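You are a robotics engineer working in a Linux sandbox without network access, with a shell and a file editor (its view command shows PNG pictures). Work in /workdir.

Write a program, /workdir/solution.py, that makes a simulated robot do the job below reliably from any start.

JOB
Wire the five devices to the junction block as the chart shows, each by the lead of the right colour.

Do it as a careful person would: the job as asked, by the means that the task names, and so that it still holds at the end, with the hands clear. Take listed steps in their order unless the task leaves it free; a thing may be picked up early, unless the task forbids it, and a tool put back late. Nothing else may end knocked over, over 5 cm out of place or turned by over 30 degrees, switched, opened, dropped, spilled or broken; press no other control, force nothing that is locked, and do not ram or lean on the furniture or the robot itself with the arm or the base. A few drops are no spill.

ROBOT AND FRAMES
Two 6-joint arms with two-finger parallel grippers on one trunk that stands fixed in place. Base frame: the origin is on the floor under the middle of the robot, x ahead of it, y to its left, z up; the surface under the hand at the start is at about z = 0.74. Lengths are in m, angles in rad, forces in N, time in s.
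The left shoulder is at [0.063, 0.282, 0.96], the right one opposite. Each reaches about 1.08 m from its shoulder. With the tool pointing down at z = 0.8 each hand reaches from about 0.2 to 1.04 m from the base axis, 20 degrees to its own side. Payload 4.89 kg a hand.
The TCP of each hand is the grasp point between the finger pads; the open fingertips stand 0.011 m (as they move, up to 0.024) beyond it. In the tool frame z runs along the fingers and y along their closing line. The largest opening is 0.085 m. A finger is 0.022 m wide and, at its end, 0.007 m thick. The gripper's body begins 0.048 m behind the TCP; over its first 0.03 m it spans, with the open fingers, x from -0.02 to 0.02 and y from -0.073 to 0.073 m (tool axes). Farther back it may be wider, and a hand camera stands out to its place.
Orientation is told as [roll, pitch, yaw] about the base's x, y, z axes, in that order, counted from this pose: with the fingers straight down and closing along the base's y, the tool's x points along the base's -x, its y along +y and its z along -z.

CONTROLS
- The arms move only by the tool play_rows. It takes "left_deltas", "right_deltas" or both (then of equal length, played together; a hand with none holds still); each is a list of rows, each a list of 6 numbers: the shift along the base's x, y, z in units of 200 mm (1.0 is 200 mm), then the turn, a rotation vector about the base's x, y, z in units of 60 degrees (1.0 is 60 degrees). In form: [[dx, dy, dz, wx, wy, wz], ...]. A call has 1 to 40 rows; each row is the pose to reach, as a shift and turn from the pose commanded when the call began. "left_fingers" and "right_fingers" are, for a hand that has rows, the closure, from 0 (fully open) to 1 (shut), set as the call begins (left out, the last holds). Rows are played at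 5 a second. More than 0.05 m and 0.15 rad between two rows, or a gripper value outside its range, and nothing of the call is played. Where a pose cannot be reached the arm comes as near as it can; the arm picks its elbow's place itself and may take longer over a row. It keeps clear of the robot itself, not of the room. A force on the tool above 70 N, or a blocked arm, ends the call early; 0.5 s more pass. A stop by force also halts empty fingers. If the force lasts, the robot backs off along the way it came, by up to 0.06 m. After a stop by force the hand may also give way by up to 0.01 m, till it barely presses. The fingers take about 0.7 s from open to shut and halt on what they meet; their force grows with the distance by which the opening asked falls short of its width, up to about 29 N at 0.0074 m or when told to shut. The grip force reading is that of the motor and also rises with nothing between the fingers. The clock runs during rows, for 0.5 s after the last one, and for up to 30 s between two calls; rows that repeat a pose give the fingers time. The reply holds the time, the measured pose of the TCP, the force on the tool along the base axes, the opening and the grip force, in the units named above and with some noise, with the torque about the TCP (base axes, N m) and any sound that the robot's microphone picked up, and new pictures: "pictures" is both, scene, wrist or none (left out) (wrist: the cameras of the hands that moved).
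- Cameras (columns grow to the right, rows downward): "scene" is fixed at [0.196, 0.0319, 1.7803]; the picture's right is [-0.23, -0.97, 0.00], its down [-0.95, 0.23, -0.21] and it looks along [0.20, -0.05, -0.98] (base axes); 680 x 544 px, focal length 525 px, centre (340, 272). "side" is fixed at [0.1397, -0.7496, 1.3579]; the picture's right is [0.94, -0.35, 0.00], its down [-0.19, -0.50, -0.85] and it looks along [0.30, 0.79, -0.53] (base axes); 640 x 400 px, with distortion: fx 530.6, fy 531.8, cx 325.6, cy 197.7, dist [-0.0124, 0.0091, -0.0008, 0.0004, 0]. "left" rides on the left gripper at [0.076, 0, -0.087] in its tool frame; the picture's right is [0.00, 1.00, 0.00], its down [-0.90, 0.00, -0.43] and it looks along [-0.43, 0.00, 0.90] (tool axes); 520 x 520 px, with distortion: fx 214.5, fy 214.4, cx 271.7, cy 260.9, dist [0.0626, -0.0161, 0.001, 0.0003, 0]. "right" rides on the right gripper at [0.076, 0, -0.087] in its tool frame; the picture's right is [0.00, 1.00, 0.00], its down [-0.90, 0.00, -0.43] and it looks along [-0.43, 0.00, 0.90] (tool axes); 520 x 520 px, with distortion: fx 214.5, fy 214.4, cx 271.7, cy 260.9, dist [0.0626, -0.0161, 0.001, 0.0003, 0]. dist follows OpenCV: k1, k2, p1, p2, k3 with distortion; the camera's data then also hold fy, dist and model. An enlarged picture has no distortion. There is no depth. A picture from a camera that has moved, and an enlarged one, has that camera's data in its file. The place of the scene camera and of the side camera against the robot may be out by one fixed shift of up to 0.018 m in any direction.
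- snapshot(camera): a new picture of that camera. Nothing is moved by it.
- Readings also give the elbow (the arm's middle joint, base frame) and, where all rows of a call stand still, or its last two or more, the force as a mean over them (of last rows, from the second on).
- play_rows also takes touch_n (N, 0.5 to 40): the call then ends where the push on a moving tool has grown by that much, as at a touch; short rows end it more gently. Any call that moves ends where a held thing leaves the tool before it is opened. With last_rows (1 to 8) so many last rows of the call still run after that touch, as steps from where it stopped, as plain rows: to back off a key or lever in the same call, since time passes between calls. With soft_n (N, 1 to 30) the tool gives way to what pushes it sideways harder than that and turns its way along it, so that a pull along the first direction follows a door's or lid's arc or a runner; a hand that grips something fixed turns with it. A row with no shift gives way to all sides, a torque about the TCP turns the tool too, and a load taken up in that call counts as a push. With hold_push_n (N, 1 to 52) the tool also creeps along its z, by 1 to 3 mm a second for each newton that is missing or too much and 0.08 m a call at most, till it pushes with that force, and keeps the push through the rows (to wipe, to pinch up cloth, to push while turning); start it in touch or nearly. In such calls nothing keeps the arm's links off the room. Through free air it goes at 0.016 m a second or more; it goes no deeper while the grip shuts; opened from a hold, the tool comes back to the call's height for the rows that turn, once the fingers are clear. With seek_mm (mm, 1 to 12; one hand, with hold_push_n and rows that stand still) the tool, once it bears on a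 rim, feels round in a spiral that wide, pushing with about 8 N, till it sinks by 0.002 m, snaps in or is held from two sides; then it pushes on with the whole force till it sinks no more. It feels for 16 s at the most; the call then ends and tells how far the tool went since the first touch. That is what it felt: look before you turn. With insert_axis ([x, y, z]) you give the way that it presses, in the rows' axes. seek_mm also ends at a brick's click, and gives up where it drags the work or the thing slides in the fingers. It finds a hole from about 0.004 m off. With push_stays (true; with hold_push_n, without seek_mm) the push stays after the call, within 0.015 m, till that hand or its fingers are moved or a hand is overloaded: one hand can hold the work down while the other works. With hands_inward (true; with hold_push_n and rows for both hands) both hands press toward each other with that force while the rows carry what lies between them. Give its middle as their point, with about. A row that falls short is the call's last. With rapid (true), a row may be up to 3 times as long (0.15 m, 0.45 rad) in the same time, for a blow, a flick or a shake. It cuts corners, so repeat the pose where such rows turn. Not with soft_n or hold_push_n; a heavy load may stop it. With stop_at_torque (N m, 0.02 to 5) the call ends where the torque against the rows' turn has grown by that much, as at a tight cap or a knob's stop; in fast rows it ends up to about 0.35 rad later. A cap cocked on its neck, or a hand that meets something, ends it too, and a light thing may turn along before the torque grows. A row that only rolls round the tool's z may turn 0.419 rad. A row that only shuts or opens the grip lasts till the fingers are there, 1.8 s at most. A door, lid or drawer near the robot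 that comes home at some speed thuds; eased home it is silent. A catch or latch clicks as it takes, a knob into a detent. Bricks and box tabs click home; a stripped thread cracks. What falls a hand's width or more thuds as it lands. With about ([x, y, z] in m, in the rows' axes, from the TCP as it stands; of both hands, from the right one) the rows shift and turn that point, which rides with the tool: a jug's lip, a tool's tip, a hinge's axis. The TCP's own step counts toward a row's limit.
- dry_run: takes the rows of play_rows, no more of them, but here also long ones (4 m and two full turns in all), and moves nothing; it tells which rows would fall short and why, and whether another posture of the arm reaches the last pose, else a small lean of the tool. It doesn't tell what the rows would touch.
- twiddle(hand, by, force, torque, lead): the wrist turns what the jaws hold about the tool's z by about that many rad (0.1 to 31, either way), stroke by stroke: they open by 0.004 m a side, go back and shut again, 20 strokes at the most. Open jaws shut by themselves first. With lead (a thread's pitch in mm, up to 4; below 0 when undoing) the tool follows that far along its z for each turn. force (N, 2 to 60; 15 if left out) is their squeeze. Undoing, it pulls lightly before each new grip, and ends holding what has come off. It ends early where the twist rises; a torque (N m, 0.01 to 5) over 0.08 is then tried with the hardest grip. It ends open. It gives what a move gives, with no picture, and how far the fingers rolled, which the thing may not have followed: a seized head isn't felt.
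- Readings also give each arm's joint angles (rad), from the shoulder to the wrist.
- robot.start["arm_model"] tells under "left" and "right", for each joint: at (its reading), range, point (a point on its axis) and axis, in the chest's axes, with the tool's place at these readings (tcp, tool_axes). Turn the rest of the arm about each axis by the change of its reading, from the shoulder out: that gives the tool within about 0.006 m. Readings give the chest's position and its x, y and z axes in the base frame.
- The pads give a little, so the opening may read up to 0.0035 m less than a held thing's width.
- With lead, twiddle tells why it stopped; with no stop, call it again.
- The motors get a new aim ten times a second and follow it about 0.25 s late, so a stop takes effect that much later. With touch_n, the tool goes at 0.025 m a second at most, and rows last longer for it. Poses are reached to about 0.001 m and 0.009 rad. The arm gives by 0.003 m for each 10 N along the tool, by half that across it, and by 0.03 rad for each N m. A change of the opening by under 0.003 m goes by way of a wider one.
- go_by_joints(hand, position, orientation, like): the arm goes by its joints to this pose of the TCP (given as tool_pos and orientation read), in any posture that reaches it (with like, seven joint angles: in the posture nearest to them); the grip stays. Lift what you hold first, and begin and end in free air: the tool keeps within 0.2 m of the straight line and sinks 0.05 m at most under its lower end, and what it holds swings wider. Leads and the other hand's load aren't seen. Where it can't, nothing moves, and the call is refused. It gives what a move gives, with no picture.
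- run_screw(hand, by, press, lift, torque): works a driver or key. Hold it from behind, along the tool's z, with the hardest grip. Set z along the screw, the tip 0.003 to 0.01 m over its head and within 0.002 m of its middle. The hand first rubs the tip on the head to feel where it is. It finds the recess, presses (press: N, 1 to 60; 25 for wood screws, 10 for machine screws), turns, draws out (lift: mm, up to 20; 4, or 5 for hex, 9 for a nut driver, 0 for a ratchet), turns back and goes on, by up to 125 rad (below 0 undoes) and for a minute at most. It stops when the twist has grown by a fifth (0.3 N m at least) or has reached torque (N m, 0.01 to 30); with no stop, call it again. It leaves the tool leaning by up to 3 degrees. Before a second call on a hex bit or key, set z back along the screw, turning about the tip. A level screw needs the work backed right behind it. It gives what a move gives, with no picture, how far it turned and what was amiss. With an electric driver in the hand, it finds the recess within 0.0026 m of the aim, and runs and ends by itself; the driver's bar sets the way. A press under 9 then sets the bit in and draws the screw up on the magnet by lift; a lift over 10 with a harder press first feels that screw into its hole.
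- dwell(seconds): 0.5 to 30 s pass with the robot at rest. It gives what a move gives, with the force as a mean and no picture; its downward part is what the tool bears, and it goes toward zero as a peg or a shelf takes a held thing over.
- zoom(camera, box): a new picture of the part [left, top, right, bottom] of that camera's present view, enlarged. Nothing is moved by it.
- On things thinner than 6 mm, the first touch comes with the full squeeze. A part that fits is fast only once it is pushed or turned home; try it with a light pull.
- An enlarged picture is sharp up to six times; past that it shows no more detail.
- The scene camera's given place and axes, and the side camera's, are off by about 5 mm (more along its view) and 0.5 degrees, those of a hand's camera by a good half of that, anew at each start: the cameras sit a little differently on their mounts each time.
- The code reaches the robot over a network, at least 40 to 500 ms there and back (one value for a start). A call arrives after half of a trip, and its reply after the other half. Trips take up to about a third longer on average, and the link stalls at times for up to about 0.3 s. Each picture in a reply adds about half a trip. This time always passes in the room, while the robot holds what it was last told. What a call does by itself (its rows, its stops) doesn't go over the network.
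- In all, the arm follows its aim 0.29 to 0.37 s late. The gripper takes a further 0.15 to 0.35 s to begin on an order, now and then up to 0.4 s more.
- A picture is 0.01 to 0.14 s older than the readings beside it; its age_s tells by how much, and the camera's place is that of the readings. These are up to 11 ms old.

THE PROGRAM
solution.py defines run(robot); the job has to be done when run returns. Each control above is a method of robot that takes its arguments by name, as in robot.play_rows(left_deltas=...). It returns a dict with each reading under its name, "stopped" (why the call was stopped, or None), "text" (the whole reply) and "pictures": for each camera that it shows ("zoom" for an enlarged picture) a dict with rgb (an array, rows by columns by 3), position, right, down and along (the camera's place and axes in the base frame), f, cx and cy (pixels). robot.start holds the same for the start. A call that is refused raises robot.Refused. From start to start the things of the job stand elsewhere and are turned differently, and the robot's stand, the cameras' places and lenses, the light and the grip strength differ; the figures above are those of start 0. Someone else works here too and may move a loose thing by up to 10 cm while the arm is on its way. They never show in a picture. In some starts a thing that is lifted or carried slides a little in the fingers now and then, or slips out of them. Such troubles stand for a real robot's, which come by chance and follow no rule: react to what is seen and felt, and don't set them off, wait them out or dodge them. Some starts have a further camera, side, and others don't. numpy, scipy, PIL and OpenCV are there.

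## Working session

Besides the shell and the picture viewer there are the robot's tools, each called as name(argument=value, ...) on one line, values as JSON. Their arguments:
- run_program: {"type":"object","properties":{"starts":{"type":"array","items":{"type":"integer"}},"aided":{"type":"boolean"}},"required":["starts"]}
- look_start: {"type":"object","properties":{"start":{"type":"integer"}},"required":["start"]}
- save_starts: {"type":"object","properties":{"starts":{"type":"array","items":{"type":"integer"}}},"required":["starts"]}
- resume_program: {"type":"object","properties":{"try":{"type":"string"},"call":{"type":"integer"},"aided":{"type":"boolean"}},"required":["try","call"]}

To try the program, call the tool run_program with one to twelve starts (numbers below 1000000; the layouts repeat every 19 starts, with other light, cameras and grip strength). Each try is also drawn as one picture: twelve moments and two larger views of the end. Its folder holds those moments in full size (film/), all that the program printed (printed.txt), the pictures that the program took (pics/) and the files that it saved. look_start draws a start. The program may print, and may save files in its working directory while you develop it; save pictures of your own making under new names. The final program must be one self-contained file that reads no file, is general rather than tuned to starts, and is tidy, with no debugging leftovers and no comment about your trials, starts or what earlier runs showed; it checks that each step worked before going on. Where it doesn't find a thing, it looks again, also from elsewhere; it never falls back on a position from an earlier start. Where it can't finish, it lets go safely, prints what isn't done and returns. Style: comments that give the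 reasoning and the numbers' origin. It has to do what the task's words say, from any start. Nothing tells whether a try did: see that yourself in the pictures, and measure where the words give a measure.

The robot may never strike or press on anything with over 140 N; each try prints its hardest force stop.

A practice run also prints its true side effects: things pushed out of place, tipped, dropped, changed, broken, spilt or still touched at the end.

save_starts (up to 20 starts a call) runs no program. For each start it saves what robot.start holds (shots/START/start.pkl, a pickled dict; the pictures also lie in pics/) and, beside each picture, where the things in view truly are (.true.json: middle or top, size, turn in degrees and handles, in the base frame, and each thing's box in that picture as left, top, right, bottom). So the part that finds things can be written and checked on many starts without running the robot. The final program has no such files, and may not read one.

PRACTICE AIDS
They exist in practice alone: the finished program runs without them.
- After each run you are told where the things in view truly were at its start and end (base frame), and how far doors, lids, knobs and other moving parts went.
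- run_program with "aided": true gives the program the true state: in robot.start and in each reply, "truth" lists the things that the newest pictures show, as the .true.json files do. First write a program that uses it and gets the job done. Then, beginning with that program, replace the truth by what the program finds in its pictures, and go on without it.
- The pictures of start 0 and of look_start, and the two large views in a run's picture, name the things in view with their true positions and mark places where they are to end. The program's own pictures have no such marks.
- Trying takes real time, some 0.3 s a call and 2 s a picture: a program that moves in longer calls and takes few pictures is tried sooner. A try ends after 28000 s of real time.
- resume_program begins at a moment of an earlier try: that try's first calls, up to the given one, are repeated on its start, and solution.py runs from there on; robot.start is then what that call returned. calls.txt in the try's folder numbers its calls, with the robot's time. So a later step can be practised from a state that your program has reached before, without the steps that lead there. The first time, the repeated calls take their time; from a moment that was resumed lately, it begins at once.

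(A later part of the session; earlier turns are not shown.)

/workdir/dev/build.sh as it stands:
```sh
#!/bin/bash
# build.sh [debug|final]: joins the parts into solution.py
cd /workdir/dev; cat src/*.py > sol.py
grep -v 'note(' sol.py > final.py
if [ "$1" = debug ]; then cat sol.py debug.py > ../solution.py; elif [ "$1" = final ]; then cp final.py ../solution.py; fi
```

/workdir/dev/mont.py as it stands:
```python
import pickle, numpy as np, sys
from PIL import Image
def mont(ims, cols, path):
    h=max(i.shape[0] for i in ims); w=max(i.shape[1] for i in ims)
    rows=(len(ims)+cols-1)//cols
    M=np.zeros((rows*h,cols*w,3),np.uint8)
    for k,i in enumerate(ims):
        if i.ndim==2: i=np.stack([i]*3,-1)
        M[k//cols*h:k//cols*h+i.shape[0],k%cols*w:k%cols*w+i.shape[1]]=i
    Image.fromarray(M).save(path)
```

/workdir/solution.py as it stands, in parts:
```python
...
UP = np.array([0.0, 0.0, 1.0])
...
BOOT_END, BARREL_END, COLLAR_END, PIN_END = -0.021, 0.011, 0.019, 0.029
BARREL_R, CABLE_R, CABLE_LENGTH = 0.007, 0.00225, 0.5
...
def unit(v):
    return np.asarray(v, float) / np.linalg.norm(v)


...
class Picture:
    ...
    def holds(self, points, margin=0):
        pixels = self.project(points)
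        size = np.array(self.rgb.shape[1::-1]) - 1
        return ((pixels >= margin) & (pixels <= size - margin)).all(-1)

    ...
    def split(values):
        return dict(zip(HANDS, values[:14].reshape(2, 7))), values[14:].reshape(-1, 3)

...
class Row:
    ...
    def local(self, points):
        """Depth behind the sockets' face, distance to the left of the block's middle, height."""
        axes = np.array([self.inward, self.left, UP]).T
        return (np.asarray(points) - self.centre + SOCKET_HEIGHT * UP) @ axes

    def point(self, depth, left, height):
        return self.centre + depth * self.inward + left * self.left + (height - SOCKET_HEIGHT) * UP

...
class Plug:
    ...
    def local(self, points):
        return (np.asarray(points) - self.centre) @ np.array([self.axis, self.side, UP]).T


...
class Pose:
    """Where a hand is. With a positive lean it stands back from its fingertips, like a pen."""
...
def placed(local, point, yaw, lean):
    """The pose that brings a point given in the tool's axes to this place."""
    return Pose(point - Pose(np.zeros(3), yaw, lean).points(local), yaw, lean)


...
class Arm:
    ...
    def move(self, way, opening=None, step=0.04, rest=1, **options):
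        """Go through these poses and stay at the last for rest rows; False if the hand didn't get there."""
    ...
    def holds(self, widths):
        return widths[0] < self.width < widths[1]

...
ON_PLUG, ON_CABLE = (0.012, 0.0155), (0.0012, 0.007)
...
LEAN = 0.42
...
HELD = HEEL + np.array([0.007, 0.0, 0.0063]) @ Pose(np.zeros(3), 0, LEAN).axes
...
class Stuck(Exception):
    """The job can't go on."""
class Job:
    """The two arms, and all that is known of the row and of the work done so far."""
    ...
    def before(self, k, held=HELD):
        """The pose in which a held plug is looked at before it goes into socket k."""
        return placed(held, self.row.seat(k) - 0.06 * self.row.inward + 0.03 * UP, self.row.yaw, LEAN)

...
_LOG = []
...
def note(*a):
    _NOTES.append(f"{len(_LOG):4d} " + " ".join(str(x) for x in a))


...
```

resume_program(try="026_start126", call=82, aided=true)

```text
start 126: the program ran to its end; ended at 307 s after 53 calls; force stops 0; side effects: ey yellow lead a is still touched; picture: runs/027_start126/film.png
truly, at the start (base frame, m): yellow lead middle [0.558, 0.266, 0.743]; yellow plug middle [0.501, 0.131, 0.747], turned 113.0 degrees; yellow plug middle [0.543, 0.12, 0.747], turned 27.0 degrees; blue lead middle [0.37, -0.167, 0.743]; blue plug middle [0.383, -0.024, 0.747], turned 8.0 degrees; blue plug middle [0.426, -0.032, 0.747], turned 83.0 degrees; red lead middle [0.309, 0.257, 0.744]; red plug middle [0.291, 0.112, 0.747], turned 5.0 degrees; red plug middle [0.333, 0.113, 0.747], turned 5.0 degrees; green lead middle [0.338, 0.295, 0.745]; green plug middle [0.414, 0.17, 0.747], turned 37.0 degrees; green plug middle [0.444, 0.197, 0.747], turned 43.0 degrees; white lead middle [0.375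, -0.232, 0.745]; white plug middle [0.445, -0.104, 0.747], turned 152.0 degrees; white plug middle [0.467, -0.122, 0.747], turned 142.0 degrees; wiring chart middle [0.828, 0.097, 0.873], turned -91.0 degrees
truly, at the end (base frame, m): yellow lead middle [0.424, 0.291, 1.081]; yellow plug middle [0.49, 0.272, 1.3], turned -63.0 degrees; yellow plug middle [0.426, 0.338, 0.82], turned 174.0 degrees; blue lead middle [0.371, -0.167, 0.743]; blue plug middle [0.391, -0.026, 0.747], turned 21.0 degrees; blue plug middle [0.428, -0.032, 0.747], turned 40.0 degrees; red lead middle [0.468, 0.041, 0.762]; red plug middle [0.595, -0.092, 0.78], turned 90.0 degrees; red plug middle [0.595, 0.18, 0.78], turned 88.0 degrees; green lead middle [0.383, -0.014, 0.745]; green plug middle [0.471, 0.103, 0.748], turned -11.0 degrees; green plug middle [0.452, 0.105, 0.747], turned -30.0 degrees; white lead middle [0.382, -0.233, 0.745]; white plug middle [0.467, -0.118, 0.747], turned 131.0 degrees; white plug middle [0.485, -0.131, 0.747], turned 140.0 degrees
```

```bash
cd /workdir/dev; cp final_v6.py ../solution.py; cut -c1-300 ../runs/027_start126/notes.txt; python3 - <<'EOF'
from geo import *
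fs=sorted(glob.glob('../runs/027_start126/pics/*right.png'));gs=sorted(glob.glob('../runs/027_start126/pics/*scene.png'))
print(len(fs),len(gs))
ims=[np.array(Image.open(f).convert('RGB'))[20:400,70:450] for f in fs[-12:]]
mont(ims,4,'../v/a.png')
EOF
```

```text
   1 spot [0.4427 0.3559 0.7419] bend [0.3271 0.1342 0.7419]
   3 base laid [0.5236 0.073  0.829 ] [([0.534, 0.073, 0.809], 91), ([0.442, 0.377, 0.747], 91)] [[[0.299, 0.178, 0.742], [0.314, 0.129, 0.743], [0.511, 0.073, 0.809], [0.429, 0.358, 0.747]]]
   4 later [0.5236 0.073  0.829 ] [([0.534, 0.073, 0.81], 90), ([0.442, 0.377, 0.747], 91)] [[[0.299, 0.178, 0.742], [0.314, 0.129, 0.743], [0.511, 0.073, 0.809], [0.429, 0.358, 0.747]]]
   6 top [0.5056 0.4761 1.3425] [([0.515, 0.476, 1.323], 88), ([0.439, 0.448, 0.838], 4)] [[[0.438, 0.45, 0.861], [0.443, 0.43, 1.097], [0.493, 0.476, 1.324], [0.493, 0.476, 1.324]]]
   7 s [0.5064 0.4755 1.2973] [([0.516, 0.475, 1.278], 88), ([0.439, 0.432, 0.794], 6)] [[[0.438, 0.435, 0.817], [0.444, 0.422, 1.053], [0.494, 0.475, 1.279], [0.469, 0.475, 1.27]]]
  10 s [0.4999 0.4235 1.2808] [([0.51, 0.423, 1.261], 88), ([0.429, 0.397, 0.777], 4)] [[[0.429, 0.398, 0.799], [0.436, 0.378, 1.035], [0.487, 0.423, 1.262], [0.487, 0.423, 1.262]]]
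  13 s [0.4936 0.3724 1.2635] [([0.504, 0.372, 1.244], 88), ([0.425, 0.347, 0.765], 7)] [[[0.424, 0.35, 0.787], [0.426, 0.322, 1.027], [0.481, 0.372, 1.245], [0.481, 0.372, 1.245]]]
  16 s [0.4884 0.3207 1.2465] [([0.499, 0.321, 1.227], 88), ([0.422, 0.342, 0.764], 11)] [[[0.409, 0.298, 0.961], [0.408, 0.265, 1.015], [0.476, 0.321, 1.228], [0.419, 0.339, 0.787]]]
  19 s [0.4743 0.2942 1.2246] [([0.484, 0.294, 1.205], 88), ([0.419, 0.336, 0.762], 27)] [[[0.385, 0.231, 0.984], [0.385, 0.227, 1.001], [0.462, 0.294, 1.206], [0.412, 0.328, 0.783]]]
  22 s [0.4602 0.2685 1.2019] [([0.47, 0.268, 1.182], 88), ([0.416, 0.331, 0.759], 43)] [[[0.366, 0.199, 0.964], [0.366, 0.195, 0.981], [0.448, 0.268, 1.183], [0.407, 0.318, 0.775]]]
  25 s [0.4459 0.2406 1.1632] [([0.456, 0.241, 1.144], 88), ([0.412, 0.322, 0.754], 59)] [[[0.34, 0.16, 0.943], [0.341, 0.16, 0.954], [0.433, 0.24, 1.145], [0.401, 0.306, 0.766]]]
  28 s [0.4314 0.2139 1.1268] [([0.441, 0.214, 1.107], 88), ([0.412, 0.321, 0.754], 60)] [[[0.316, 0.135, 0.915], [0.317, 0.135, 0.921], [0.402, 0.305, 0.765], [0.402, 0.305, 0.765]]]
  31 s [0.4181 0.1886 1.0875] [([0.428, 0.189, 1.068], 88), ([0.414, 0.32, 0.754], 61)] [[[0.292, 0.121, 0.876], [0.295, 0.119, 0.892], [0.402, 0.304, 0.765], [0.402, 0.304, 0.765]]]
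  34 s [0.4034 0.1612 1.0494] [([0.413, 0.161, 1.03], 88), ([0.412, 0.323, 0.747], 91)] [[[0.286, 0.111, 0.828], [0.289, 0.109, 0.85], [0.398, 0.305, 0.747], [0.398, 0.305, 0.747]]]
  37 s [0.3901 0.1347 1.0125] [([0.4, 0.135, 0.993], 88), ([0.414, 0.331, 0.747], 91)] [[[0.277, 0.108, 0.795], [0.377, 0.135, 0.994], [0.398, 0.315, 0.747], [0.398, 0.315, 0.747]]]
  40 s [0.4238 0.118  0.9663] [([0.434, 0.118, 0.946], 88), ([0.414, 0.337, 0.747], 91)] [[[0.292, 0.091, 0.77], [0.411, 0.118, 0.948], [0.4, 0.319, 0.747], [0.4, 0.319, 0.747]]]
  43 s [0.4565 0.1036 0.921 ] [([0.467, 0.103, 0.902], 88), ([0.414, 0.337, 0.747], 90)] [[[0.402, 0.318, 0.747], [0.283, 0.086, 0.774], [0.444, 0.103, 0.902], [0.402, 0.318, 0.747]]]
  46 s [0.4897 0.0878 0.8753] [([0.5, 0.088, 0.856], 88), ([0.424, 0.33, 0.747], 91)] [[[0.269, 0.14, 0.742], [0.284, 0.098, 0.75], [0.477, 0.088, 0.857], [0.411, 0.311, 0.747]]]
  49 s [0.5236 0.0722 0.8305] [([0.534, 0.072, 0.811], 88), ([0.427, 0.33, 0.747], 91)] [[[0.282, 0.132, 0.742], [0.301, 0.09, 0.743], [0.511, 0.072, 0.812], [0.414, 0.311, 0.747]]]
  52 later [0.5235 0.0722 0.8305] [([0.534, 0.072, 0.811], 88), ([0.427, 0.33, 0.747], 91)] [[[0.283, 0.132, 0.742], [0.301, 0.09, 0.743], [0.511, 0.072, 0.812], [0.415, 0.311, 0.747]]]
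15 15
```

View /workdir/v/a.png

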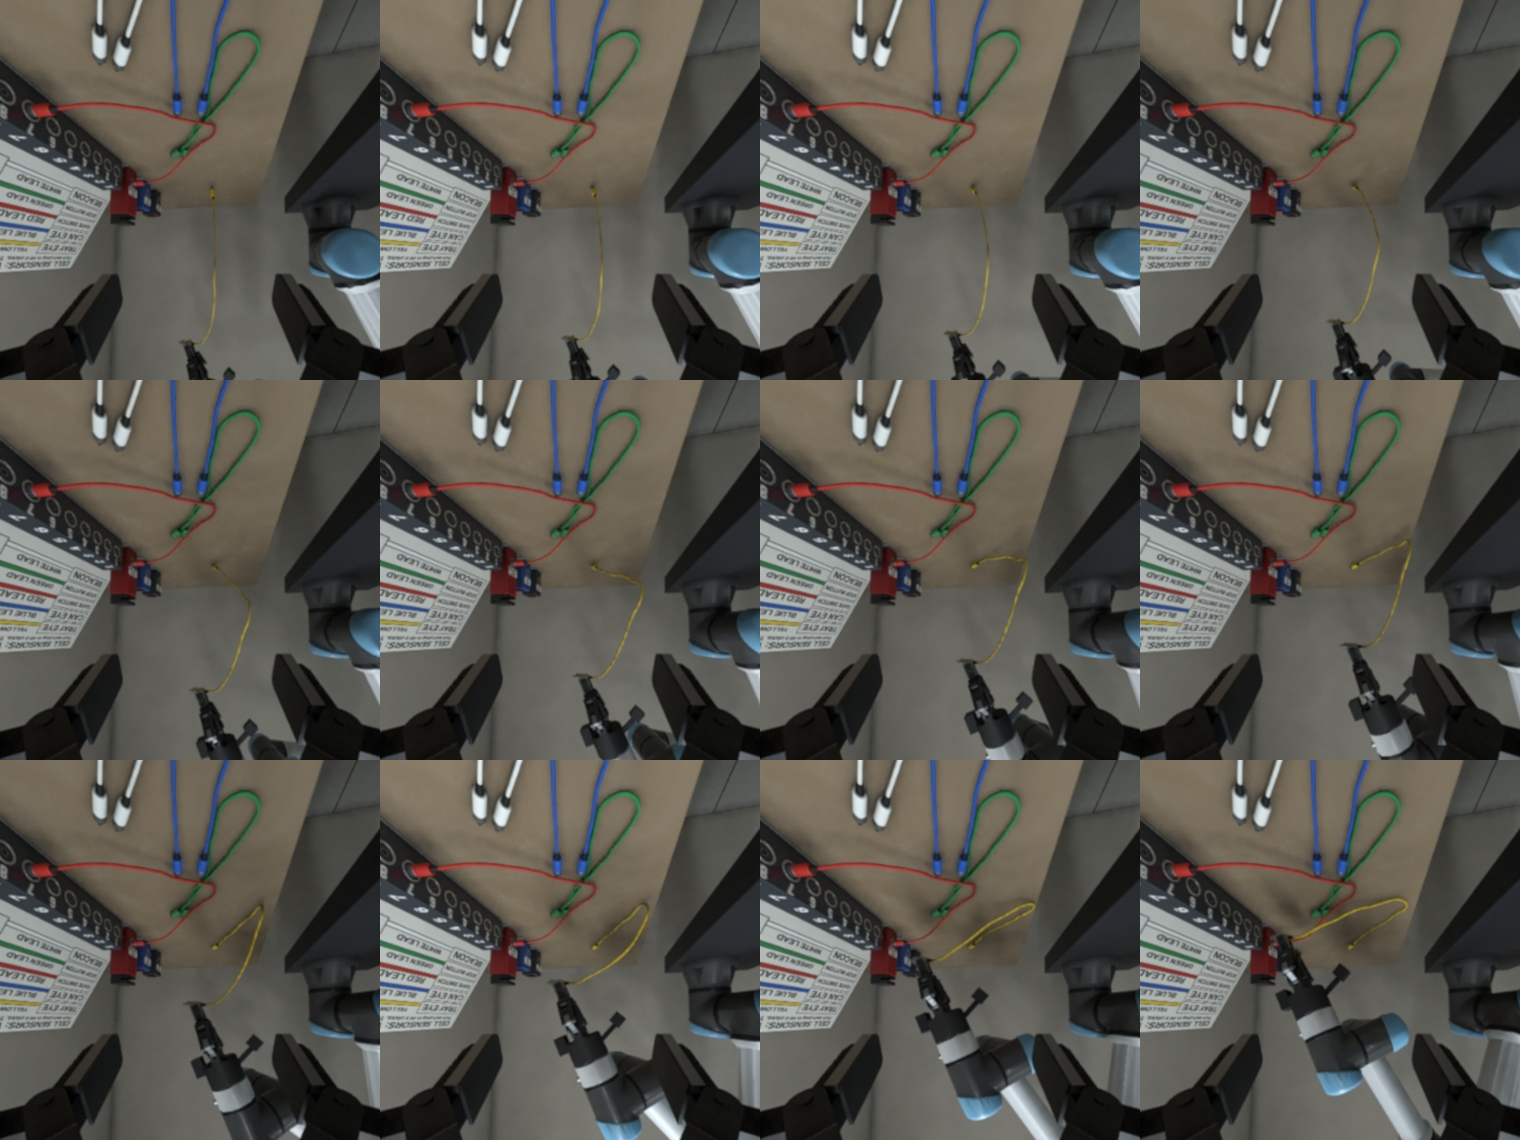

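```bash
cd /workdir/dev; ./build.sh debug; cat > e4.py <<'EOF'


import os
_START = int(os.getcwd().split("start")[-1])
Job.next_lead = lambda self, view: "yellow"


def _deliver(self, colour, k, held, laying, view):
    arm, row = self.arm, self.row
    arm.move(laying[0][:3], step=0.012)
    anchor = row.point(BOOT_END - COLLAR_END, row.local(row.sockets[k])[1], CABLE_R)
    own = np.sign((row.sockets[sum(self.wiring[colour]) - k] - anchor) @ row.left)

    def state(spot, side):
        ps = [t for t in _LOG[-1][3]["truth"] if t["name"] == "yellow plug"]
        if len(ps) < 2:
            return "none"
        p = max(ps, key=lambda t: np.linalg.norm(t["centre"] - arm.pose.position))
        return f"{np.round((np.array(p['centre']) - spot) * [100, 100 * side, 100]).astype(int).tolist()}t{p['tilt']}"

    for side, roll in ((own, 0), (own, 0.45), (own, -0.45), (-own, 0), (own, 0.2), (-own, 0.3 * (-1) ** _START)):
        for path in np.roll(["v7", "arc", "drag"], _START % 3):
            spot = row.point(-0.17, row.local(anchor)[1] + side * 0.28, CABLE_R)
            half = (spot - anchor) / 2
            bend = anchor + half + side * np.cross(UP, unit(half)) * np.sqrt(max(CABLE_LENGTH ** 2 / 4 - half @ half, 0))
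            v, on = side * row.left, unit(bend - spot)
            line = {"v7": ((spot + .12 * v, .58), (spot + .12 * v, .535), (spot + .04 * on, .485), (spot + .1 * on, .44), (bend, .25)),
                    "arc": ((spot + .1 * v, .58), (spot + .1 * v, .53), (spot, .505), (spot + .1 * on, .485), (spot + .19 * on, .45), (bend, .4), (bend, .25)),
                    "drag": ((spot + .14 * v, .58), (spot + .14 * v, .515), (spot + .05 * v, .49), (spot + .1 * on, .46), (bend, .41), (bend, .25))}[path]
            way = [placed(HELD, p + 0.07 * row.inward + h * UP, row.yaw, LEAN) for p, h in line] + [self.before(k)]
            way = [Pose(p.position, p.yaw, p.lean, roll) for p in way]
            ok = arm.move([Pose(row.point(-0.13, row.local(way[0].position)[1] - 0.15 * side, 0.58), row.yaw, LEAN, roll)], step=0.03, rest=0)
            ok &= arm.move([way[0]], step=0.01, rest=4)
            s0 = state(spot, side)
            ok &= arm.move(way[1:-1], step=0.015, rest=0)
            s1 = state(spot, side)
            ok &= arm.move(way[-1:], step=0.015, rest=5)
            note("EXP", path, int(side * own), roll, ok, "|", s0, "|", s1, "|", state(spot, side))
            if not arm.holds(ON_PLUG):
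                raise Stuck("lost")
    raise Stuck("done")


Job.deliver = _deliver
EOF
cat e4.py >> ../solution.py
```

```text
(no output)
```

run_program(starts=[12,31,50,69,88,126,105,10,0,8,14,1], aided=true)

```text
start 12: the program ran to its end; ended at 498 s after 131 calls; force stops 0; side effects: none; picture: runs/028_start12/film.png
truly, at the start (base frame, m): yellow lead middle [0.558, 0.266, 0.743]; yellow plug middle [0.501, 0.131, 0.747], turned 113.0 degrees; yellow plug middle [0.543, 0.12, 0.747], turned 27.0 degrees; blue lead middle [0.37, -0.167, 0.743]; blue plug middle [0.383, -0.024, 0.747], turned 8.0 degrees; blue plug middle [0.426, -0.032, 0.747], turned 83.0 degrees; red lead middle [0.309, 0.257, 0.744]; red plug middle [0.291, 0.112, 0.747], turned 5.0 degrees; red plug middle [0.333, 0.113, 0.747], turned 5.0 degrees; green lead middle [0.338, 0.295, 0.745]; green plug middle [0.414, 0.17, 0.747], turned 37.0 degrees; green plug middle [0.444, 0.197, 0.747], turned 43.0 degrees; white lead middle [0.375, -0.232, 0.745]; white plug middle [0.445, -0.104, 0.747], turned 152.0 degrees; white plug middle [0.467, -0.122, 0.747], turned 142.0 degrees; wiring chart middle [0.828, 0.097, 0.873], turned -91.0 degrees
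truly, at the end (base frame, m): yellow lead middle [0.512, -0.053, 0.744]; yellow plug middle [0.444, 0.134, 0.747], turned 179.0 degrees; yellow plug middle [0.375, -0.178, 0.747], turned -139.0 degrees; blue lead middle [0.373, -0.167, 0.743]; blue plug middle [0.385, -0.022, 0.747], turned 36.0 degrees; blue plug middle [0.434, -0.033, 0.747], turned 62.0 degrees; red lead middle [0.385, 0.165, 0.743]; red plug middle [0.38, 0.019, 0.747], turned 15.0 degrees; red plug middle [0.484, 0.043, 0.747], turned 40.0 degrees; green lead middle [0.421, 0.203, 0.745]; green plug middle [0.554, 0.147, 0.747], turned 83.0 degrees; green plug middle [0.56, 0.163, 0.747], turned 73.0 degrees; white lead middle [0.466, -0.164, 0.744]; white plug middle [0.564, -0.061, 0.747], turned 126.0 degrees; white plug middle [0.576, -0.069, 0.747], turned 127.0 degrees
Stopped (Stuck): done
Not done: the yellow lead has 0 of its 2 plugs in; the blue lead has 0 of its 2 plugs in; the red lead has 0 of its 2 plugs in; the green lead has 0 of its 2 plugs in; the white lead has 0 of its 2 plugs in

start 31: the program ran to its end; ended at 483 s after 131 calls; force stops 0; side effects: none; picture: runs/028_start31/film.png
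truly, at the start (base frame, m): yellow lead middle [0.558, 0.266, 0.743]; yellow plug middle [0.501, 0.131, 0.747], turned 113.0 degrees; yellow plug middle [0.543, 0.12, 0.747], turned 27.0 degrees; blue lead middle [0.37, -0.167, 0.743]; blue plug middle [0.383, -0.024, 0.747], turned 8.0 degrees; blue plug middle [0.426, -0.032, 0.747], turned 83.0 degrees; red lead middle [0.309, 0.257, 0.744]; red plug middle [0.291, 0.112, 0.747], turned 5.0 degrees; red plug middle [0.333, 0.113, 0.747], turned 5.0 degrees; green lead middle [0.338, 0.295, 0.745]; green plug middle [0.414, 0.17, 0.747], turned 37.0 degrees; green plug middle [0.444, 0.197, 0.747], turned 43.0 degrees; white lead middle [0.375, -0.232, 0.745]; white plug middle [0.445, -0.104, 0.747], turned 152.0 degrees; white plug middle [0.467, -0.122, 0.747], turned 142.0 degrees; wiring chart middle [0.828, 0.097, 0.873], turned -91.0 degrees
truly, at the end (base frame, m): yellow lead middle [0.365, 0.012, 0.748]; yellow plug middle [0.536, 0.074, 0.749], turned 57.0 degrees; yellow plug middle [0.408, -0.174, 0.751], turned 9.0 degrees; blue lead middle [0.374, -0.162, 0.743]; blue plug middle [0.337, -0.006, 0.747], turned 85.0 degrees; blue plug middle [0.479, -0.046, 0.747], turned 50.0 degrees; red lead middle [0.343, 0.23, 0.743]; red plug middle [0.381, 0.091, 0.747], turned 24.0 degrees; red plug middle [0.396, 0.096, 0.747], turned 22.0 degrees; green lead middle [0.364, 0.237, 0.745]; green plug middle [0.462, 0.133, 0.747], turned -146.0 degrees; green plug middle [0.475, 0.143, 0.747], turned 87.0 degrees; white lead middle [0.438, -0.221, 0.744]; white plug middle [0.531, -0.094, 0.747], turned 131.0 degrees; white plug middle [0.587, -0.197, 0.747], turned 108.0 degrees
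Stopped (Stuck): done
Not done: the yellow lead has 0 of its 2 plugs in; the blue lead has 0 of its 2 plugs in; the red lead has 0 of its 2 plugs in; the green lead has 0 of its 2 plugs in; the white lead has 0 of its 2 plugs in

start 50: the program ran to its end; ended at 515 s after 131 calls; force stops 0; side effects: none; picture: runs/028_start50/film.png
truly, at the start (base frame, m): yellow lead middle [0.558, 0.266, 0.743]; yellow plug middle [0.501, 0.131, 0.747], turned 113.0 degrees; yellow plug middle [0.543, 0.12, 0.747], turned 27.0 degrees; blue lead middle [0.37, -0.167, 0.743]; blue plug middle [0.383, -0.024, 0.747], turned 8.0 degrees; blue plug middle [0.426, -0.032, 0.747], turned 83.0 degrees; red lead middle [0.309, 0.257, 0.744]; red plug middle [0.291, 0.112, 0.747], turned 5.0 degrees; red plug middle [0.333, 0.113, 0.747], turned 5.0 degrees; green lead middle [0.338, 0.295, 0.745]; green plug middle [0.414, 0.17, 0.747], turned 37.0 degrees; green plug middle [0.444, 0.197, 0.747], turned 43.0 degrees; white lead middle [0.375, -0.232, 0.745]; white plug middle [0.445, -0.104, 0.747], turned 152.0 degrees; white plug middle [0.467, -0.122, 0.747], turned 142.0 degrees
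truly, at the end (base frame, m): yellow lead middle [0.403, 0.0, 0.744]; yellow plug middle [0.54, 0.072, 0.748], turned 95.0 degrees; yellow plug middle [0.458, -0.153, 0.747], turned 49.0 degrees; blue lead middle [0.366, -0.166, 0.743]; blue plug middle [0.38, -0.022, 0.747], turned -7.0 degrees; blue plug middle [0.397, -0.026, 0.747], turned 170.0 degrees; red lead middle [0.37, 0.194, 0.744]; red plug middle [0.411, 0.049, 0.747], turned -155.0 degrees; red plug middle [0.499, 0.111, 0.747], turned 171.0 degrees; green lead middle [0.372, 0.221, 0.746]; green plug middle [0.493, 0.143, 0.747], turned 127.0 degrees; green plug middle [0.501, 0.159, 0.747], turned 133.0 degrees; white lead middle [0.475, -0.219, 0.744]; white plug middle [0.589, -0.122, 0.747], turned 120.0 degrees; white plug middle [0.61, -0.17, 0.747], turned 114.0 degrees
Stopped (Stuck): done
Not done: the yellow lead has 0 of its 2 plugs in; the blue lead has 0 of its 2 plugs in; the red lead has 0 of its 2 plugs in; the green lead has 0 of its 2 plugs in; the white lead has 0 of its 2 plugs in

start 69: the program ran to its end; ended at 536 s after 131 calls; force stops 0; side effects: none; picture: runs/028_start69/film.png
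truly, at the start (base frame, m): yellow lead middle [0.558, 0.266, 0.743]; yellow plug middle [0.501, 0.131, 0.747], turned 113.0 degrees; yellow plug middle [0.543, 0.12, 0.747], turned 27.0 degrees; blue lead middle [0.37, -0.167, 0.743]; blue plug middle [0.383, -0.024, 0.747], turned 8.0 degrees; blue plug middle [0.426, -0.032, 0.747], turned 83.0 degrees; red lead middle [0.309, 0.257, 0.744]; red plug middle [0.291, 0.112, 0.747], turned 5.0 degrees; red plug middle [0.333, 0.113, 0.747], turned 5.0 degrees; green lead middle [0.338, 0.295, 0.745]; green plug middle [0.414, 0.17, 0.747], turned 37.0 degrees; green plug middle [0.444, 0.197, 0.747], turned 43.0 degrees; white lead middle [0.375, -0.232, 0.745]; white plug middle [0.445, -0.104, 0.747], turned 152.0 degrees; white plug middle [0.467, -0.122, 0.747], turned 142.0 degrees; wiring chart middle [0.828, 0.097, 0.873], turned -91.0 degrees
truly, at the end (base frame, m): yellow lead middle [0.447, -0.075, 0.75]; yellow plug middle [0.537, 0.091, 0.749], turned 91.0 degrees; yellow plug middle [0.588, -0.22, 0.747], turned 46.0 degrees; blue lead middle [0.371, -0.161, 0.743]; blue plug middle [0.388, -0.017, 0.747], turned 73.0 degrees; blue plug middle [0.406, -0.023, 0.747], turned 145.0 degrees; red lead middle [0.295, 0.276, 0.673]; red plug middle [0.27, 0.31, 0.459], turned -131.0 degrees; red plug middle [0.415, 0.124, 0.747], turned -135.0 degrees; green lead middle [0.306, 0.254, 0.744]; green plug middle [0.412, 0.156, 0.747], turned -129.0 degrees; green plug middle [0.422, 0.17, 0.747], turned -124.0 degrees; white lead middle [0.435, -0.189, 0.745]; white plug middle [0.527, -0.075, 0.747], turned 82.0 degrees; white plug middle [0.566, -0.122, 0.747], turned 64.0 degrees
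Stopped (Stuck): done
Not done: the yellow lead has 0 of its 2 plugs in; the blue lead has 0 of its 2 plugs in; the red lead has 0 of its 2 plugs in; the green lead has 0 of its 2 plugs in; the white lead has 0 of its 2 plugs in

start 88: the program ran to its end; ended at 478 s after 131 calls; force stops 0; side effects: none; picture: runs/028_start88/film.png
truly, at the start (base frame, m): yellow lead middle [0.558, 0.266, 0.743]; yellow plug middle [0.501, 0.131, 0.747], turned 113.0 degrees; yellow plug middle [0.543, 0.12, 0.747], turned 27.0 degrees; blue lead middle [0.37, -0.167, 0.743]; blue plug middle [0.383, -0.024, 0.747], turned 8.0 degrees; blue plug middle [0.426, -0.032, 0.747], turned 83.0 degrees; red lead middle [0.309, 0.257, 0.744]; red plug middle [0.291, 0.112, 0.747], turned 5.0 degrees; red plug middle [0.333, 0.113, 0.747], turned 5.0 degrees; green lead middle [0.338, 0.295, 0.745]; green plug middle [0.414, 0.17, 0.747], turned 37.0 degrees; green plug middle [0.444, 0.197, 0.747], turned 43.0 degrees; white lead middle [0.375, -0.232, 0.745]; white plug middle [0.445, -0.104, 0.747], turned 152.0 degrees; white plug middle [0.467, -0.122, 0.747], turned 142.0 degrees; wiring chart middle [0.828, 0.097, 0.873], turned -91.0 degrees
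truly, at the end (base frame, m): yellow lead middle [0.56, -0.067, 0.78]; yellow plug middle [0.532, 0.092, 0.747], turned 167.0 degrees; yellow plug middle [0.417, -0.068, 0.747], turned -105.0 degrees; blue lead middle [0.368, -0.153, 0.743]; blue plug middle [0.389, -0.008, 0.747], turned -7.0 degrees; blue plug middle [0.402, -0.016, 0.747], turned -9.0 degrees; red lead middle [0.293, 0.268, 0.674]; red plug middle [0.269, 0.303, 0.461], turned -126.0 degrees; red plug middle [0.382, 0.098, 0.747], turned -158.0 degrees; green lead middle [0.307, 0.245, 0.744]; green plug middle [0.412, 0.147, 0.747], turned -128.0 degrees; green plug middle [0.422, 0.157, 0.747], turned -131.0 degrees; white lead middle [0.476, -0.201, 0.743]; white plug middle [0.566, -0.088, 0.747], turned 93.0 degrees; white plug middle [0.577, -0.1, 0.747], turned -20.0 degrees
Stopped (Stuck): done
Not done: the yellow lead has 0 of its 2 plugs in; the blue lead has 0 of its 2 plugs in; the red lead has 0 of its 2 plugs in; the green lead has 0 of its 2 plugs in; the white lead has 0 of its 2 plugs in

start 126: the program ran to its end; ended at 422 s after 114 calls; force stops 0; side effects: none; picture: runs/028_start126/film.png
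truly, at the start (base frame, m): yellow lead middle [0.558, 0.266, 0.743]; yellow plug middle [0.501, 0.131, 0.747], turned 113.0 degrees; yellow plug middle [0.543, 0.12, 0.747], turned 27.0 degrees; blue lead middle [0.37, -0.167, 0.743]; blue plug middle [0.383, -0.024, 0.747], turned 8.0 degrees; blue plug middle [0.426, -0.032, 0.747], turned 83.0 degrees; red lead middle [0.309, 0.257, 0.744]; red plug middle [0.291, 0.112, 0.747], turned 5.0 degrees; red plug middle [0.333, 0.113, 0.747], turned 5.0 degrees; green lead middle [0.338, 0.295, 0.745]; green plug middle [0.414, 0.17, 0.747], turned 37.0 degrees; green plug middle [0.444, 0.197, 0.747], turned 43.0 degrees; white lead middle [0.375, -0.232, 0.745]; white plug middle [0.445, -0.104, 0.747], turned 152.0 degrees; white plug middle [0.467, -0.122, 0.747], turned 142.0 degrees; wiring chart middle [0.828, 0.097, 0.873], turned -91.0 degrees
truly, at the end (base frame, m): yellow lead middle [0.391, 0.162, 0.745]; yellow plug middle [0.568, 0.185, 0.748], turned -53.0 degrees; yellow plug middle [0.392, 0.338, 0.747], turned -28.0 degrees; blue lead middle [0.338, -0.15, 0.743]; blue plug middle [0.264, -0.024, 0.747], turned 51.0 degrees; blue plug middle [0.281, -0.02, 0.747], turned 121.0 degrees; red lead middle [0.265, 0.288, 0.67]; red plug middle [0.27, 0.323, 0.462], turned -130.0 degrees; red plug middle [0.228, 0.169, 0.655], turned 136.0 degrees; green lead middle [0.295, 0.268, 0.743]; green plug middle [0.394, 0.167, 0.747], turned -126.0 degrees; green plug middle [0.41, 0.18, 0.747], turned -125.0 degrees; white lead middle [0.459, -0.206, 0.744]; white plug middle [0.587, -0.132, 0.747], turned 109.0 degrees; white plug middle [0.598, -0.175, 0.747], turned 109.0 degrees
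Stopped (Stuck): lost
Not done: the yellow lead has 0 of its 2 plugs in; the blue lead has 0 of its 2 plugs in; the red lead has 0 of its 2 plugs in; the green lead has 0 of its 2 plugs in; the white lead has 0 of its 2 plugs in

start 105: the program ran to its end; ended at 513 s after 122 calls; force stops 0; side effects: none; picture: runs/028_start105/film.png
truly, at the start (base frame, m): yellow lead middle [0.591, 0.346, 0.743]; yellow plug middle [0.56, 0.204, 0.747], turned 123.0 degrees; yellow plug middle [0.604, 0.201, 0.747], turned 37.0 degrees; blue lead middle [0.469, -0.058, 0.744]; blue plug middle [0.383, 0.058, 0.747], turned 31.0 degrees; blue plug middle [0.422, 0.081, 0.747], turned 33.0 degrees; red lead middle [0.38, 0.294, 0.743]; red plug middle [0.365, 0.149, 0.747], turned 110.0 degrees; red plug middle [0.408, 0.151, 0.747], turned 141.0 degrees; green lead middle [0.48, 0.231, 0.743]; green plug middle [0.515, 0.089, 0.747], turned 143.0 degrees; green plug middle [0.556, 0.106, 0.747], turned 69.0 degrees; white lead middle [0.525, -0.139, 0.744]; white plug middle [0.57, 0.002, 0.747], turned 149.0 degrees; white plug middle [0.612, -0.024, 0.747], turned 152.0 degrees; wiring chart middle [0.885, 0.145, 0.873], turned -93.0 degrees
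truly, at the end (base frame, m): yellow lead middle [0.405, 0.057, 0.747]; yellow plug middle [0.562, 0.143, 0.753], turned 58.0 degrees; yellow plug middle [0.461, -0.132, 0.748], turned -2.0 degrees; blue lead middle [0.45, -0.034, 0.744]; blue plug middle [0.322, 0.045, 0.747], turned 51.0 degrees; blue plug middle [0.395, 0.107, 0.747], turned 35.0 degrees; red lead middle [0.394, 0.289, 0.743]; red plug middle [0.411, 0.149, 0.747], turned 178.0 degrees; red plug middle [0.427, 0.146, 0.747], turned 24.0 degrees; green lead middle [0.487, 0.232, 0.743]; green plug middle [0.515, 0.09, 0.747], turned 139.0 degrees; green plug middle [0.558, 0.103, 0.747], turned 30.0 degrees; white lead middle [0.524, -0.117, 0.744]; white plug middle [0.573, 0.024, 0.747], turned 35.0 degrees; white plug middle [0.637, -0.021, 0.747], turned 50.0 degrees
Stopped (Stuck): lost
Not done: the yellow lead has 0 of its 2 plugs in; the blue lead has 0 of its 2 plugs in; the red lead has 0 of its 2 plugs in; the green lead has 0 of its 2 plugs in; the white lead has 0 of its 2 plugs in

start 10: the program ran to its end; ended at 485 s after 131 calls; force stops 0; side effects: none; picture: runs/028_start10/film.png
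truly, at the start (base frame, m): yellow lead middle [0.591, 0.346, 0.743]; yellow plug middle [0.56, 0.204, 0.747], turned 123.0 degrees; yellow plug middle [0.604, 0.201, 0.747], turned 37.0 degrees; blue lead middle [0.469, -0.058, 0.744]; blue plug middle [0.383, 0.058, 0.747], turned 31.0 degrees; blue plug middle [0.422, 0.081, 0.747], turned 33.0 degrees; red lead middle [0.38, 0.294, 0.743]; red plug middle [0.365, 0.149, 0.747], turned 110.0 degrees; red plug middle [0.408, 0.151, 0.747], turned 141.0 degrees; green lead middle [0.48, 0.231, 0.743]; green plug middle [0.515, 0.089, 0.747], turned 143.0 degrees; green plug middle [0.556, 0.106, 0.747], turned 69.0 degrees; white lead middle [0.525, -0.139, 0.744]; white plug middle [0.57, 0.002, 0.747], turned 149.0 degrees; white plug middle [0.612, -0.024, 0.747], turned 152.0 degrees; wiring chart middle [0.885, 0.145, 0.873], turned -93.0 degrees
truly, at the end (base frame, m): yellow lead middle [0.453, 0.123, 0.75]; yellow plug middle [0.593, 0.166, 0.749], turned -38.0 degrees; yellow plug middle [0.484, -0.034, 0.747], turned 8.0 degrees; blue lead middle [0.444, -0.01, 0.744]; blue plug middle [0.319, 0.071, 0.747], turned 60.0 degrees; blue plug middle [0.387, 0.13, 0.747], turned 35.0 degrees; red lead middle [0.386, 0.281, 0.743]; red plug middle [0.413, 0.14, 0.747], turned -168.0 degrees; red plug middle [0.427, 0.142, 0.747], turned -170.0 degrees; green lead middle [0.494, 0.215, 0.743]; green plug middle [0.542, 0.077, 0.747], turned 146.0 degrees; green plug middle [0.575, 0.097, 0.747], turned 89.0 degrees; white lead middle [0.521, -0.106, 0.744]; white plug middle [0.6, 0.019, 0.747], turned 108.0 degrees; white plug middle [0.64, -0.023, 0.747], turned 110.0 degrees
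Stopped (Stuck): done
Not done: the yellow lead has 0 of its 2 plugs in; the blue lead has 0 of its 2 plugs in; the red lead has 0 of its 2 plugs in; the green lead has 0 of its 2 plugs in; the white lead has 0 of its 2 plugs in

start 0: the program ran to its end; ended at 501 s after 142 calls; force stops 0; side effects: none; picture: runs/028_start0/film.png
truly, at the start (base frame, m): yellow lead middle [0.569, 0.233, 0.743]; yellow plug middle [0.511, 0.107, 0.747], turned 101.0 degrees; yellow plug middle [0.549, 0.085, 0.747], turned 1.0 degrees; blue lead middle [0.504, -0.249, 0.745]; blue plug middle [0.489, -0.105, 0.747], turned -8.0 degrees; blue plug middle [0.536, -0.112, 0.747], turned -126.0 degrees; red lead middle [0.332, 0.068, 0.743]; red plug middle [0.297, -0.074, 0.747], turned 99.0 degrees; red plug middle [0.341, -0.078, 0.747], turned 136.0 degrees; green lead middle [0.425, 0.148, 0.743]; green plug middle [0.332, 0.036, 0.747], turned -66.0 degrees; green plug middle [0.369, 0.014, 0.747], turned 23.0 degrees; white lead middle [0.431, -0.213, 0.743]; white plug middle [0.392, -0.071, 0.747], turned 172.0 degrees; white plug middle [0.422, -0.072, 0.747], turned 76.0 degrees; wiring chart middle [0.838, 0.008, 0.873], turned -90.0 degrees
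truly, at the end (base frame, m): yellow lead middle [0.441, -0.061, 0.754]; yellow plug middle [0.516, 0.056, 0.747], turned 109.0 degrees; yellow plug middle [0.445, -0.236, 0.747], turned -35.0 degrees; blue lead middle [0.507, -0.244, 0.744]; blue plug middle [0.502, -0.101, 0.747], turned -25.0 degrees; blue plug middle [0.527, -0.104, 0.747], turned -167.0 degrees; red lead middle [0.337, 0.07, 0.743]; red plug middle [0.291, -0.08, 0.747], turned 106.0 degrees; red plug middle [0.426, -0.061, 0.747], turned -178.0 degrees; green lead middle [0.484, 0.179, 0.743]; green plug middle [0.36, 0.109, 0.751], turned 139.0 degrees; green plug middle [0.421, 0.034, 0.747], turned 61.0 degrees; white lead middle [0.429, -0.211, 0.743]; white plug middle [0.397, -0.068, 0.747], turned 150.0 degrees; white plug middle [0.414, -0.071, 0.747], turned 24.0 degrees
Stopped (Stuck): done
Not done: the yellow lead has 0 of its 2 plugs in; the blue lead has 0 of its 2 plugs in; the red lead has 0 of its 2 plugs in; the green lead has 0 of its 2 plugs in; the white lead has 0 of its 2 plugs in

start 8: the program ran to its end; ended at 492 s after 130 calls; force stops 0; side effects: none; picture: runs/028_start8/film.png
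truly, at the start (base frame, m): yellow lead middle [0.41, 0.121, 0.746]; yellow plug middle [0.436, -0.02, 0.747], turned 163.0 degrees; yellow plug middle [0.478, -0.006, 0.747], turned 37.0 degrees; blue lead middle [0.309, -0.248, 0.743]; blue plug middle [0.291, -0.104, 0.747], turned 20.0 degrees; blue plug middle [0.335, -0.105, 0.747], turned 50.0 degrees; red lead middle [0.312, 0.121, 0.743]; red plug middle [0.286, -0.004, 0.747], turned 61.0 degrees; red plug middle [0.324, -0.026, 0.747], turned 120.0 degrees; green lead middle [0.422, 0.282, 0.743]; green plug middle [0.334, 0.165, 0.747], turned 57.0 degrees; green plug middle [0.373, 0.144, 0.747], turned 25.0 degrees; white lead middle [0.516, -0.257, 0.743]; white plug middle [0.449, -0.138, 0.747], turned -166.0 degrees; white plug middle [0.483, -0.112, 0.747], turned 57.0 degrees; wiring chart middle [0.758, 0.031, 0.873], turned -89.0 degrees
truly, at the end (base frame, m): yellow lead middle [0.396, -0.112, 0.747]; yellow plug middle [0.536, -0.033, 0.749], turned -25.0 degrees; yellow plug middle [0.432, -0.264, 0.747], turned 24.0 degrees; blue lead middle [0.297, -0.217, 0.743]; blue plug middle [0.222, -0.081, 0.747], turned 104.0 degrees; blue plug middle [0.335, -0.071, 0.747], turned 70.0 degrees; red lead middle [0.332, 0.109, 0.744]; red plug middle [0.376, -0.012, 0.747], turned 114.0 degrees; red plug middle [0.341, -0.029, 0.747], turned 137.0 degrees; green lead middle [0.426, 0.272, 0.743]; green plug middle [0.361, 0.142, 0.747], turned 139.0 degrees; green plug middle [0.375, 0.138, 0.747], turned -15.0 degrees; white lead middle [0.521, -0.252, 0.743]; white plug middle [0.475, -0.125, 0.747], turned -179.0 degrees; white plug middle [0.483, -0.11, 0.747], turned 73.0 degrees
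Stopped (Stuck): done
Not done: the yellow lead has 0 of its 2 plugs in; the blue lead has 0 of its 2 plugs in; the red lead has 0 of its 2 plugs in; the green lead has 0 of its 2 plugs in; the white lead has 0 of its 2 plugs in

start 14: the program ran to its end; ended at 408 s after 121 calls; force stops 0; side effects: none; picture: runs/028_start14/film.png
truly, at the start (base frame, m): yellow lead middle [0.43, 0.168, 0.743]; yellow plug middle [0.424, 0.02, 0.747], turned 153.0 degrees; yellow plug middle [0.463, 0.039, 0.747], turned 63.0 degrees; blue lead middle [0.402, -0.205, 0.743]; blue plug middle [0.33, -0.079, 0.747], turned 43.0 degrees; blue plug middle [0.371, -0.063, 0.747], turned 73.0 degrees; red lead middle [0.38, 0.165, 0.746]; red plug middle [0.326, 0.033, 0.747], turned 100.0 degrees; red plug middle [0.368, 0.02, 0.747], turned 118.0 degrees; green lead middle [0.309, 0.295, 0.743]; green plug middle [0.363, 0.159, 0.747], turned 167.0 degrees; green plug middle [0.401, 0.182, 0.747], turned 116.0 degrees; white lead middle [0.523, -0.207, 0.743]; white plug middle [0.465, -0.084, 0.747], turned -170.0 degrees; white plug middle [0.501, -0.06, 0.747], turned 55.0 degrees; wiring chart middle [0.767, -0.09, 0.873], turned -87.0 degrees
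truly, at the end (base frame, m): yellow lead middle [0.347, 0.352, 0.746]; yellow plug middle [0.374, 0.171, 0.748], turned -138.0 degrees; yellow plug middle [0.498, 0.356, 0.749], turned -77.0 degrees; blue lead middle [0.402, -0.205, 0.743]; blue plug middle [0.33, -0.079, 0.747], turned 106.0 degrees; blue plug middle [0.37, -0.062, 0.747], turned 97.0 degrees; red lead middle [0.364, 0.169, 0.744]; red plug middle [0.21, 0.084, 0.747], turned -80.0 degrees; red plug middle [0.415, 0.008, 0.747], turned 62.0 degrees; green lead middle [0.309, 0.293, 0.743]; green plug middle [0.39, 0.174, 0.747], turned 37.0 degrees; green plug middle [0.401, 0.183, 0.747], turned 35.0 degrees; white lead middle [0.523, -0.207, 0.743]; white plug middle [0.465, -0.084, 0.747], turned -170.0 degrees; white plug middle [0.501, -0.06, 0.747], turned 55.0 degrees
Stopped (Stuck): done
Not done: the yellow lead has 0 of its 2 plugs in; the blue lead has 0 of its 2 plugs in; the red lead has 0 of its 2 plugs in; the green lead has 0 of its 2 plugs in; the white lead has 0 of its 2 plugs in

start 1: the program ran to its end; ended at 523 s after 143 calls; force stops 0; side effects: none; picture: runs/028_start1/film.png
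truly, at the start (base frame, m): yellow lead middle [0.513, 0.248, 0.743]; yellow plug middle [0.49, 0.103, 0.747], turned 127.0 degrees; yellow plug middle [0.534, 0.103, 0.747], turned 41.0 degrees; blue lead middle [0.383, -0.292, 0.745]; blue plug middle [0.313, -0.157, 0.748], turned -56.0 degrees; blue plug middle [0.373, -0.151, 0.748], turned -114.0 degrees; red lead middle [0.281, 0.188, 0.743]; red plug middle [0.247, 0.042, 0.747], turned 68.0 degrees; red plug middle [0.298, 0.047, 0.747], turned 35.0 degrees; green lead middle [0.359, 0.265, 0.745]; green plug middle [0.343, 0.119, 0.747], turned -171.0 degrees; green plug middle [0.389, 0.131, 0.748], turned -10.0 degrees; white lead middle [0.387, -0.205, 0.743]; white plug middle [0.46, -0.078, 0.747], turned 96.0 degrees; white plug middle [0.494, -0.107, 0.747], turned 19.0 degrees; wiring chart middle [0.785, -0.106, 0.873], turned -92.0 degrees
truly, at the end (base frame, m): yellow lead middle [0.324, -0.026, 0.745]; yellow plug middle [0.488, 0.08, 0.749], turned 40.0 degrees; yellow plug middle [0.368, -0.226, 0.747], turned -21.0 degrees; blue lead middle [0.384, -0.281, 0.745]; blue plug middle [0.321, -0.15, 0.747], turned 12.0 degrees; blue plug middle [0.389, -0.13, 0.747], turned 69.0 degrees; red lead middle [0.259, 0.051, 0.743]; red plug middle [0.211, -0.094, 0.747], turned 100.0 degrees; red plug middle [0.351, -0.081, 0.747], turned 26.0 degrees; green lead middle [0.378, 0.239, 0.744]; green plug middle [0.395, 0.096, 0.747], turned -129.0 degrees; green plug middle [0.423, 0.106, 0.748], turned -23.0 degrees; white lead middle [0.386, -0.204, 0.743]; white plug middle [0.46, -0.076, 0.747], turned 66.0 degrees; white plug middle [0.494, -0.107, 0.747], turned 38.0 degrees
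Stopped (Stuck): done
Not done: the yellow lead has 0 of its 2 plugs in; the blue lead has 0 of its 2 plugs in; the red lead has 0 of its 2 plugs in; the green lead has 0 of its 2 plugs in; the white lead has 0 of its 2 plugs in
```

```bash
cd /workdir/dev; cp final_v6.py ../solution.py; cat > t_exp.py <<'EOF'
import glob,sys,re,collections,numpy as np
T=collections.defaultdict(list)
for d in sorted(glob.glob(f'../runs/{sys.argv[1]}')):
    for l in open(d+'/notes.txt'):
        if 'EXP' in l:
            a=l.split('|');h=a[0].split()
            v=[list(map(int,re.findall(r'-?\d+',x))) for x in a[1:]]
            T[(h[3],h[4] if h[3]=='1' else 'x',h[2])].append((d.split('start')[1],h[5],v))
for k in sorted(T):
    out=[]
    for s,ok,v in T[k]:
        f=v[2]
        if not f: out.append('none');continue
        bad=f[2]<-1 or np.hypot(*f[:2])>8
        out.append(f"{s}:{f[0]},{f[1]}{'v' if f[2]<-1 else ''}{'' if ok=='True' else '?'}" if bad else '.')
    print(k,' '.join(out))
EOF
python3 t_exp.py '028_*'
```

```text
('-1', 'x', 'arc') . . . . . . . . 12:9,-2? 12:-5,-8? . 14:-4,-60? 14:-1,-48? . . . . . . . 8:15,-21? . 88:-2,-14?
('-1', 'x', 'drag') . . . . . . . . . . 14:1,-59? 14:-1,-48? . . . . . 69:13,3? . . . .
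('-1', 'x', 'v7') 0:6,-11? . . . . . . . . 12:12,-24? . 14:1,-59? 14:-2,-47? . . . . . 69:10,6? 8:3,9? . . .
('1', '-0.45', 'arc') 0:-5,-11 . 10:-6,-6 105:-5,-12 . 126:-7,-12 . 31:-4,-10 50:-4,-10 69:-5,-11 8:-7,-8 .
('1', '-0.45', 'drag') 0:-8,-11 . 10:-8,-14 105:-8,-14 12:-6,-9 126:-6,-11 . . . 69:-5,-10 8:-8,-14 88:-6,-8
('1', '-0.45', 'v7') . . . . . . . . . . . .
('1', '0', 'arc') 0:-4,-11 . . 105:-8,-13 . . . 31:15,9 50:-20,4v 69:-6,-9 8:-6,-11 .
('1', '0', 'drag') 0:-5,-10 . . 105:-7,-13 . . . 31:18,5 50:17,5 69:-7,-9 8:-8,-12 88:-5,-8
('1', '0', 'v7') 0:-8,-17 . . . . 126:-8,4 . 31:-21,3v . . . .
('1', '0.2', 'arc') . . 10:-8,-17 . 12:-4,-10 . 14:-7,-14 31:-5,-8 50:-5,-9 69:-6,-11 8:-7,-7 88:-5,-10
('1', '0.2', 'drag') 0:-17,-18v . 10:-8,-15 105:-7,-16 . . 14:-5,-10 31:-6,-10 . 69:-7,-11 8:-10,-14 88:-7,-13
('1', '0.2', 'v7') 0:-16,-18v . . . . . . . . . . .
('1', '0.45', 'arc') 0:-5,-8 . 10:-8,-4 105:-8,-4 . 126:-8,-3 14:-3,-11 . . 69:-6,-11 . 88:-5,-10
('1', '0.45', 'drag') 0:-6,-7 . 10:-8,-12 105:-8,-11 12:-7,-8 126:-10,-11 14:-3,-11 31:19,5 50:-6,-8 69:-8,-8 8:-9,-12 .
('1', '0.45', 'v7') . . . . . 126:-10,4 . . . . . .
```

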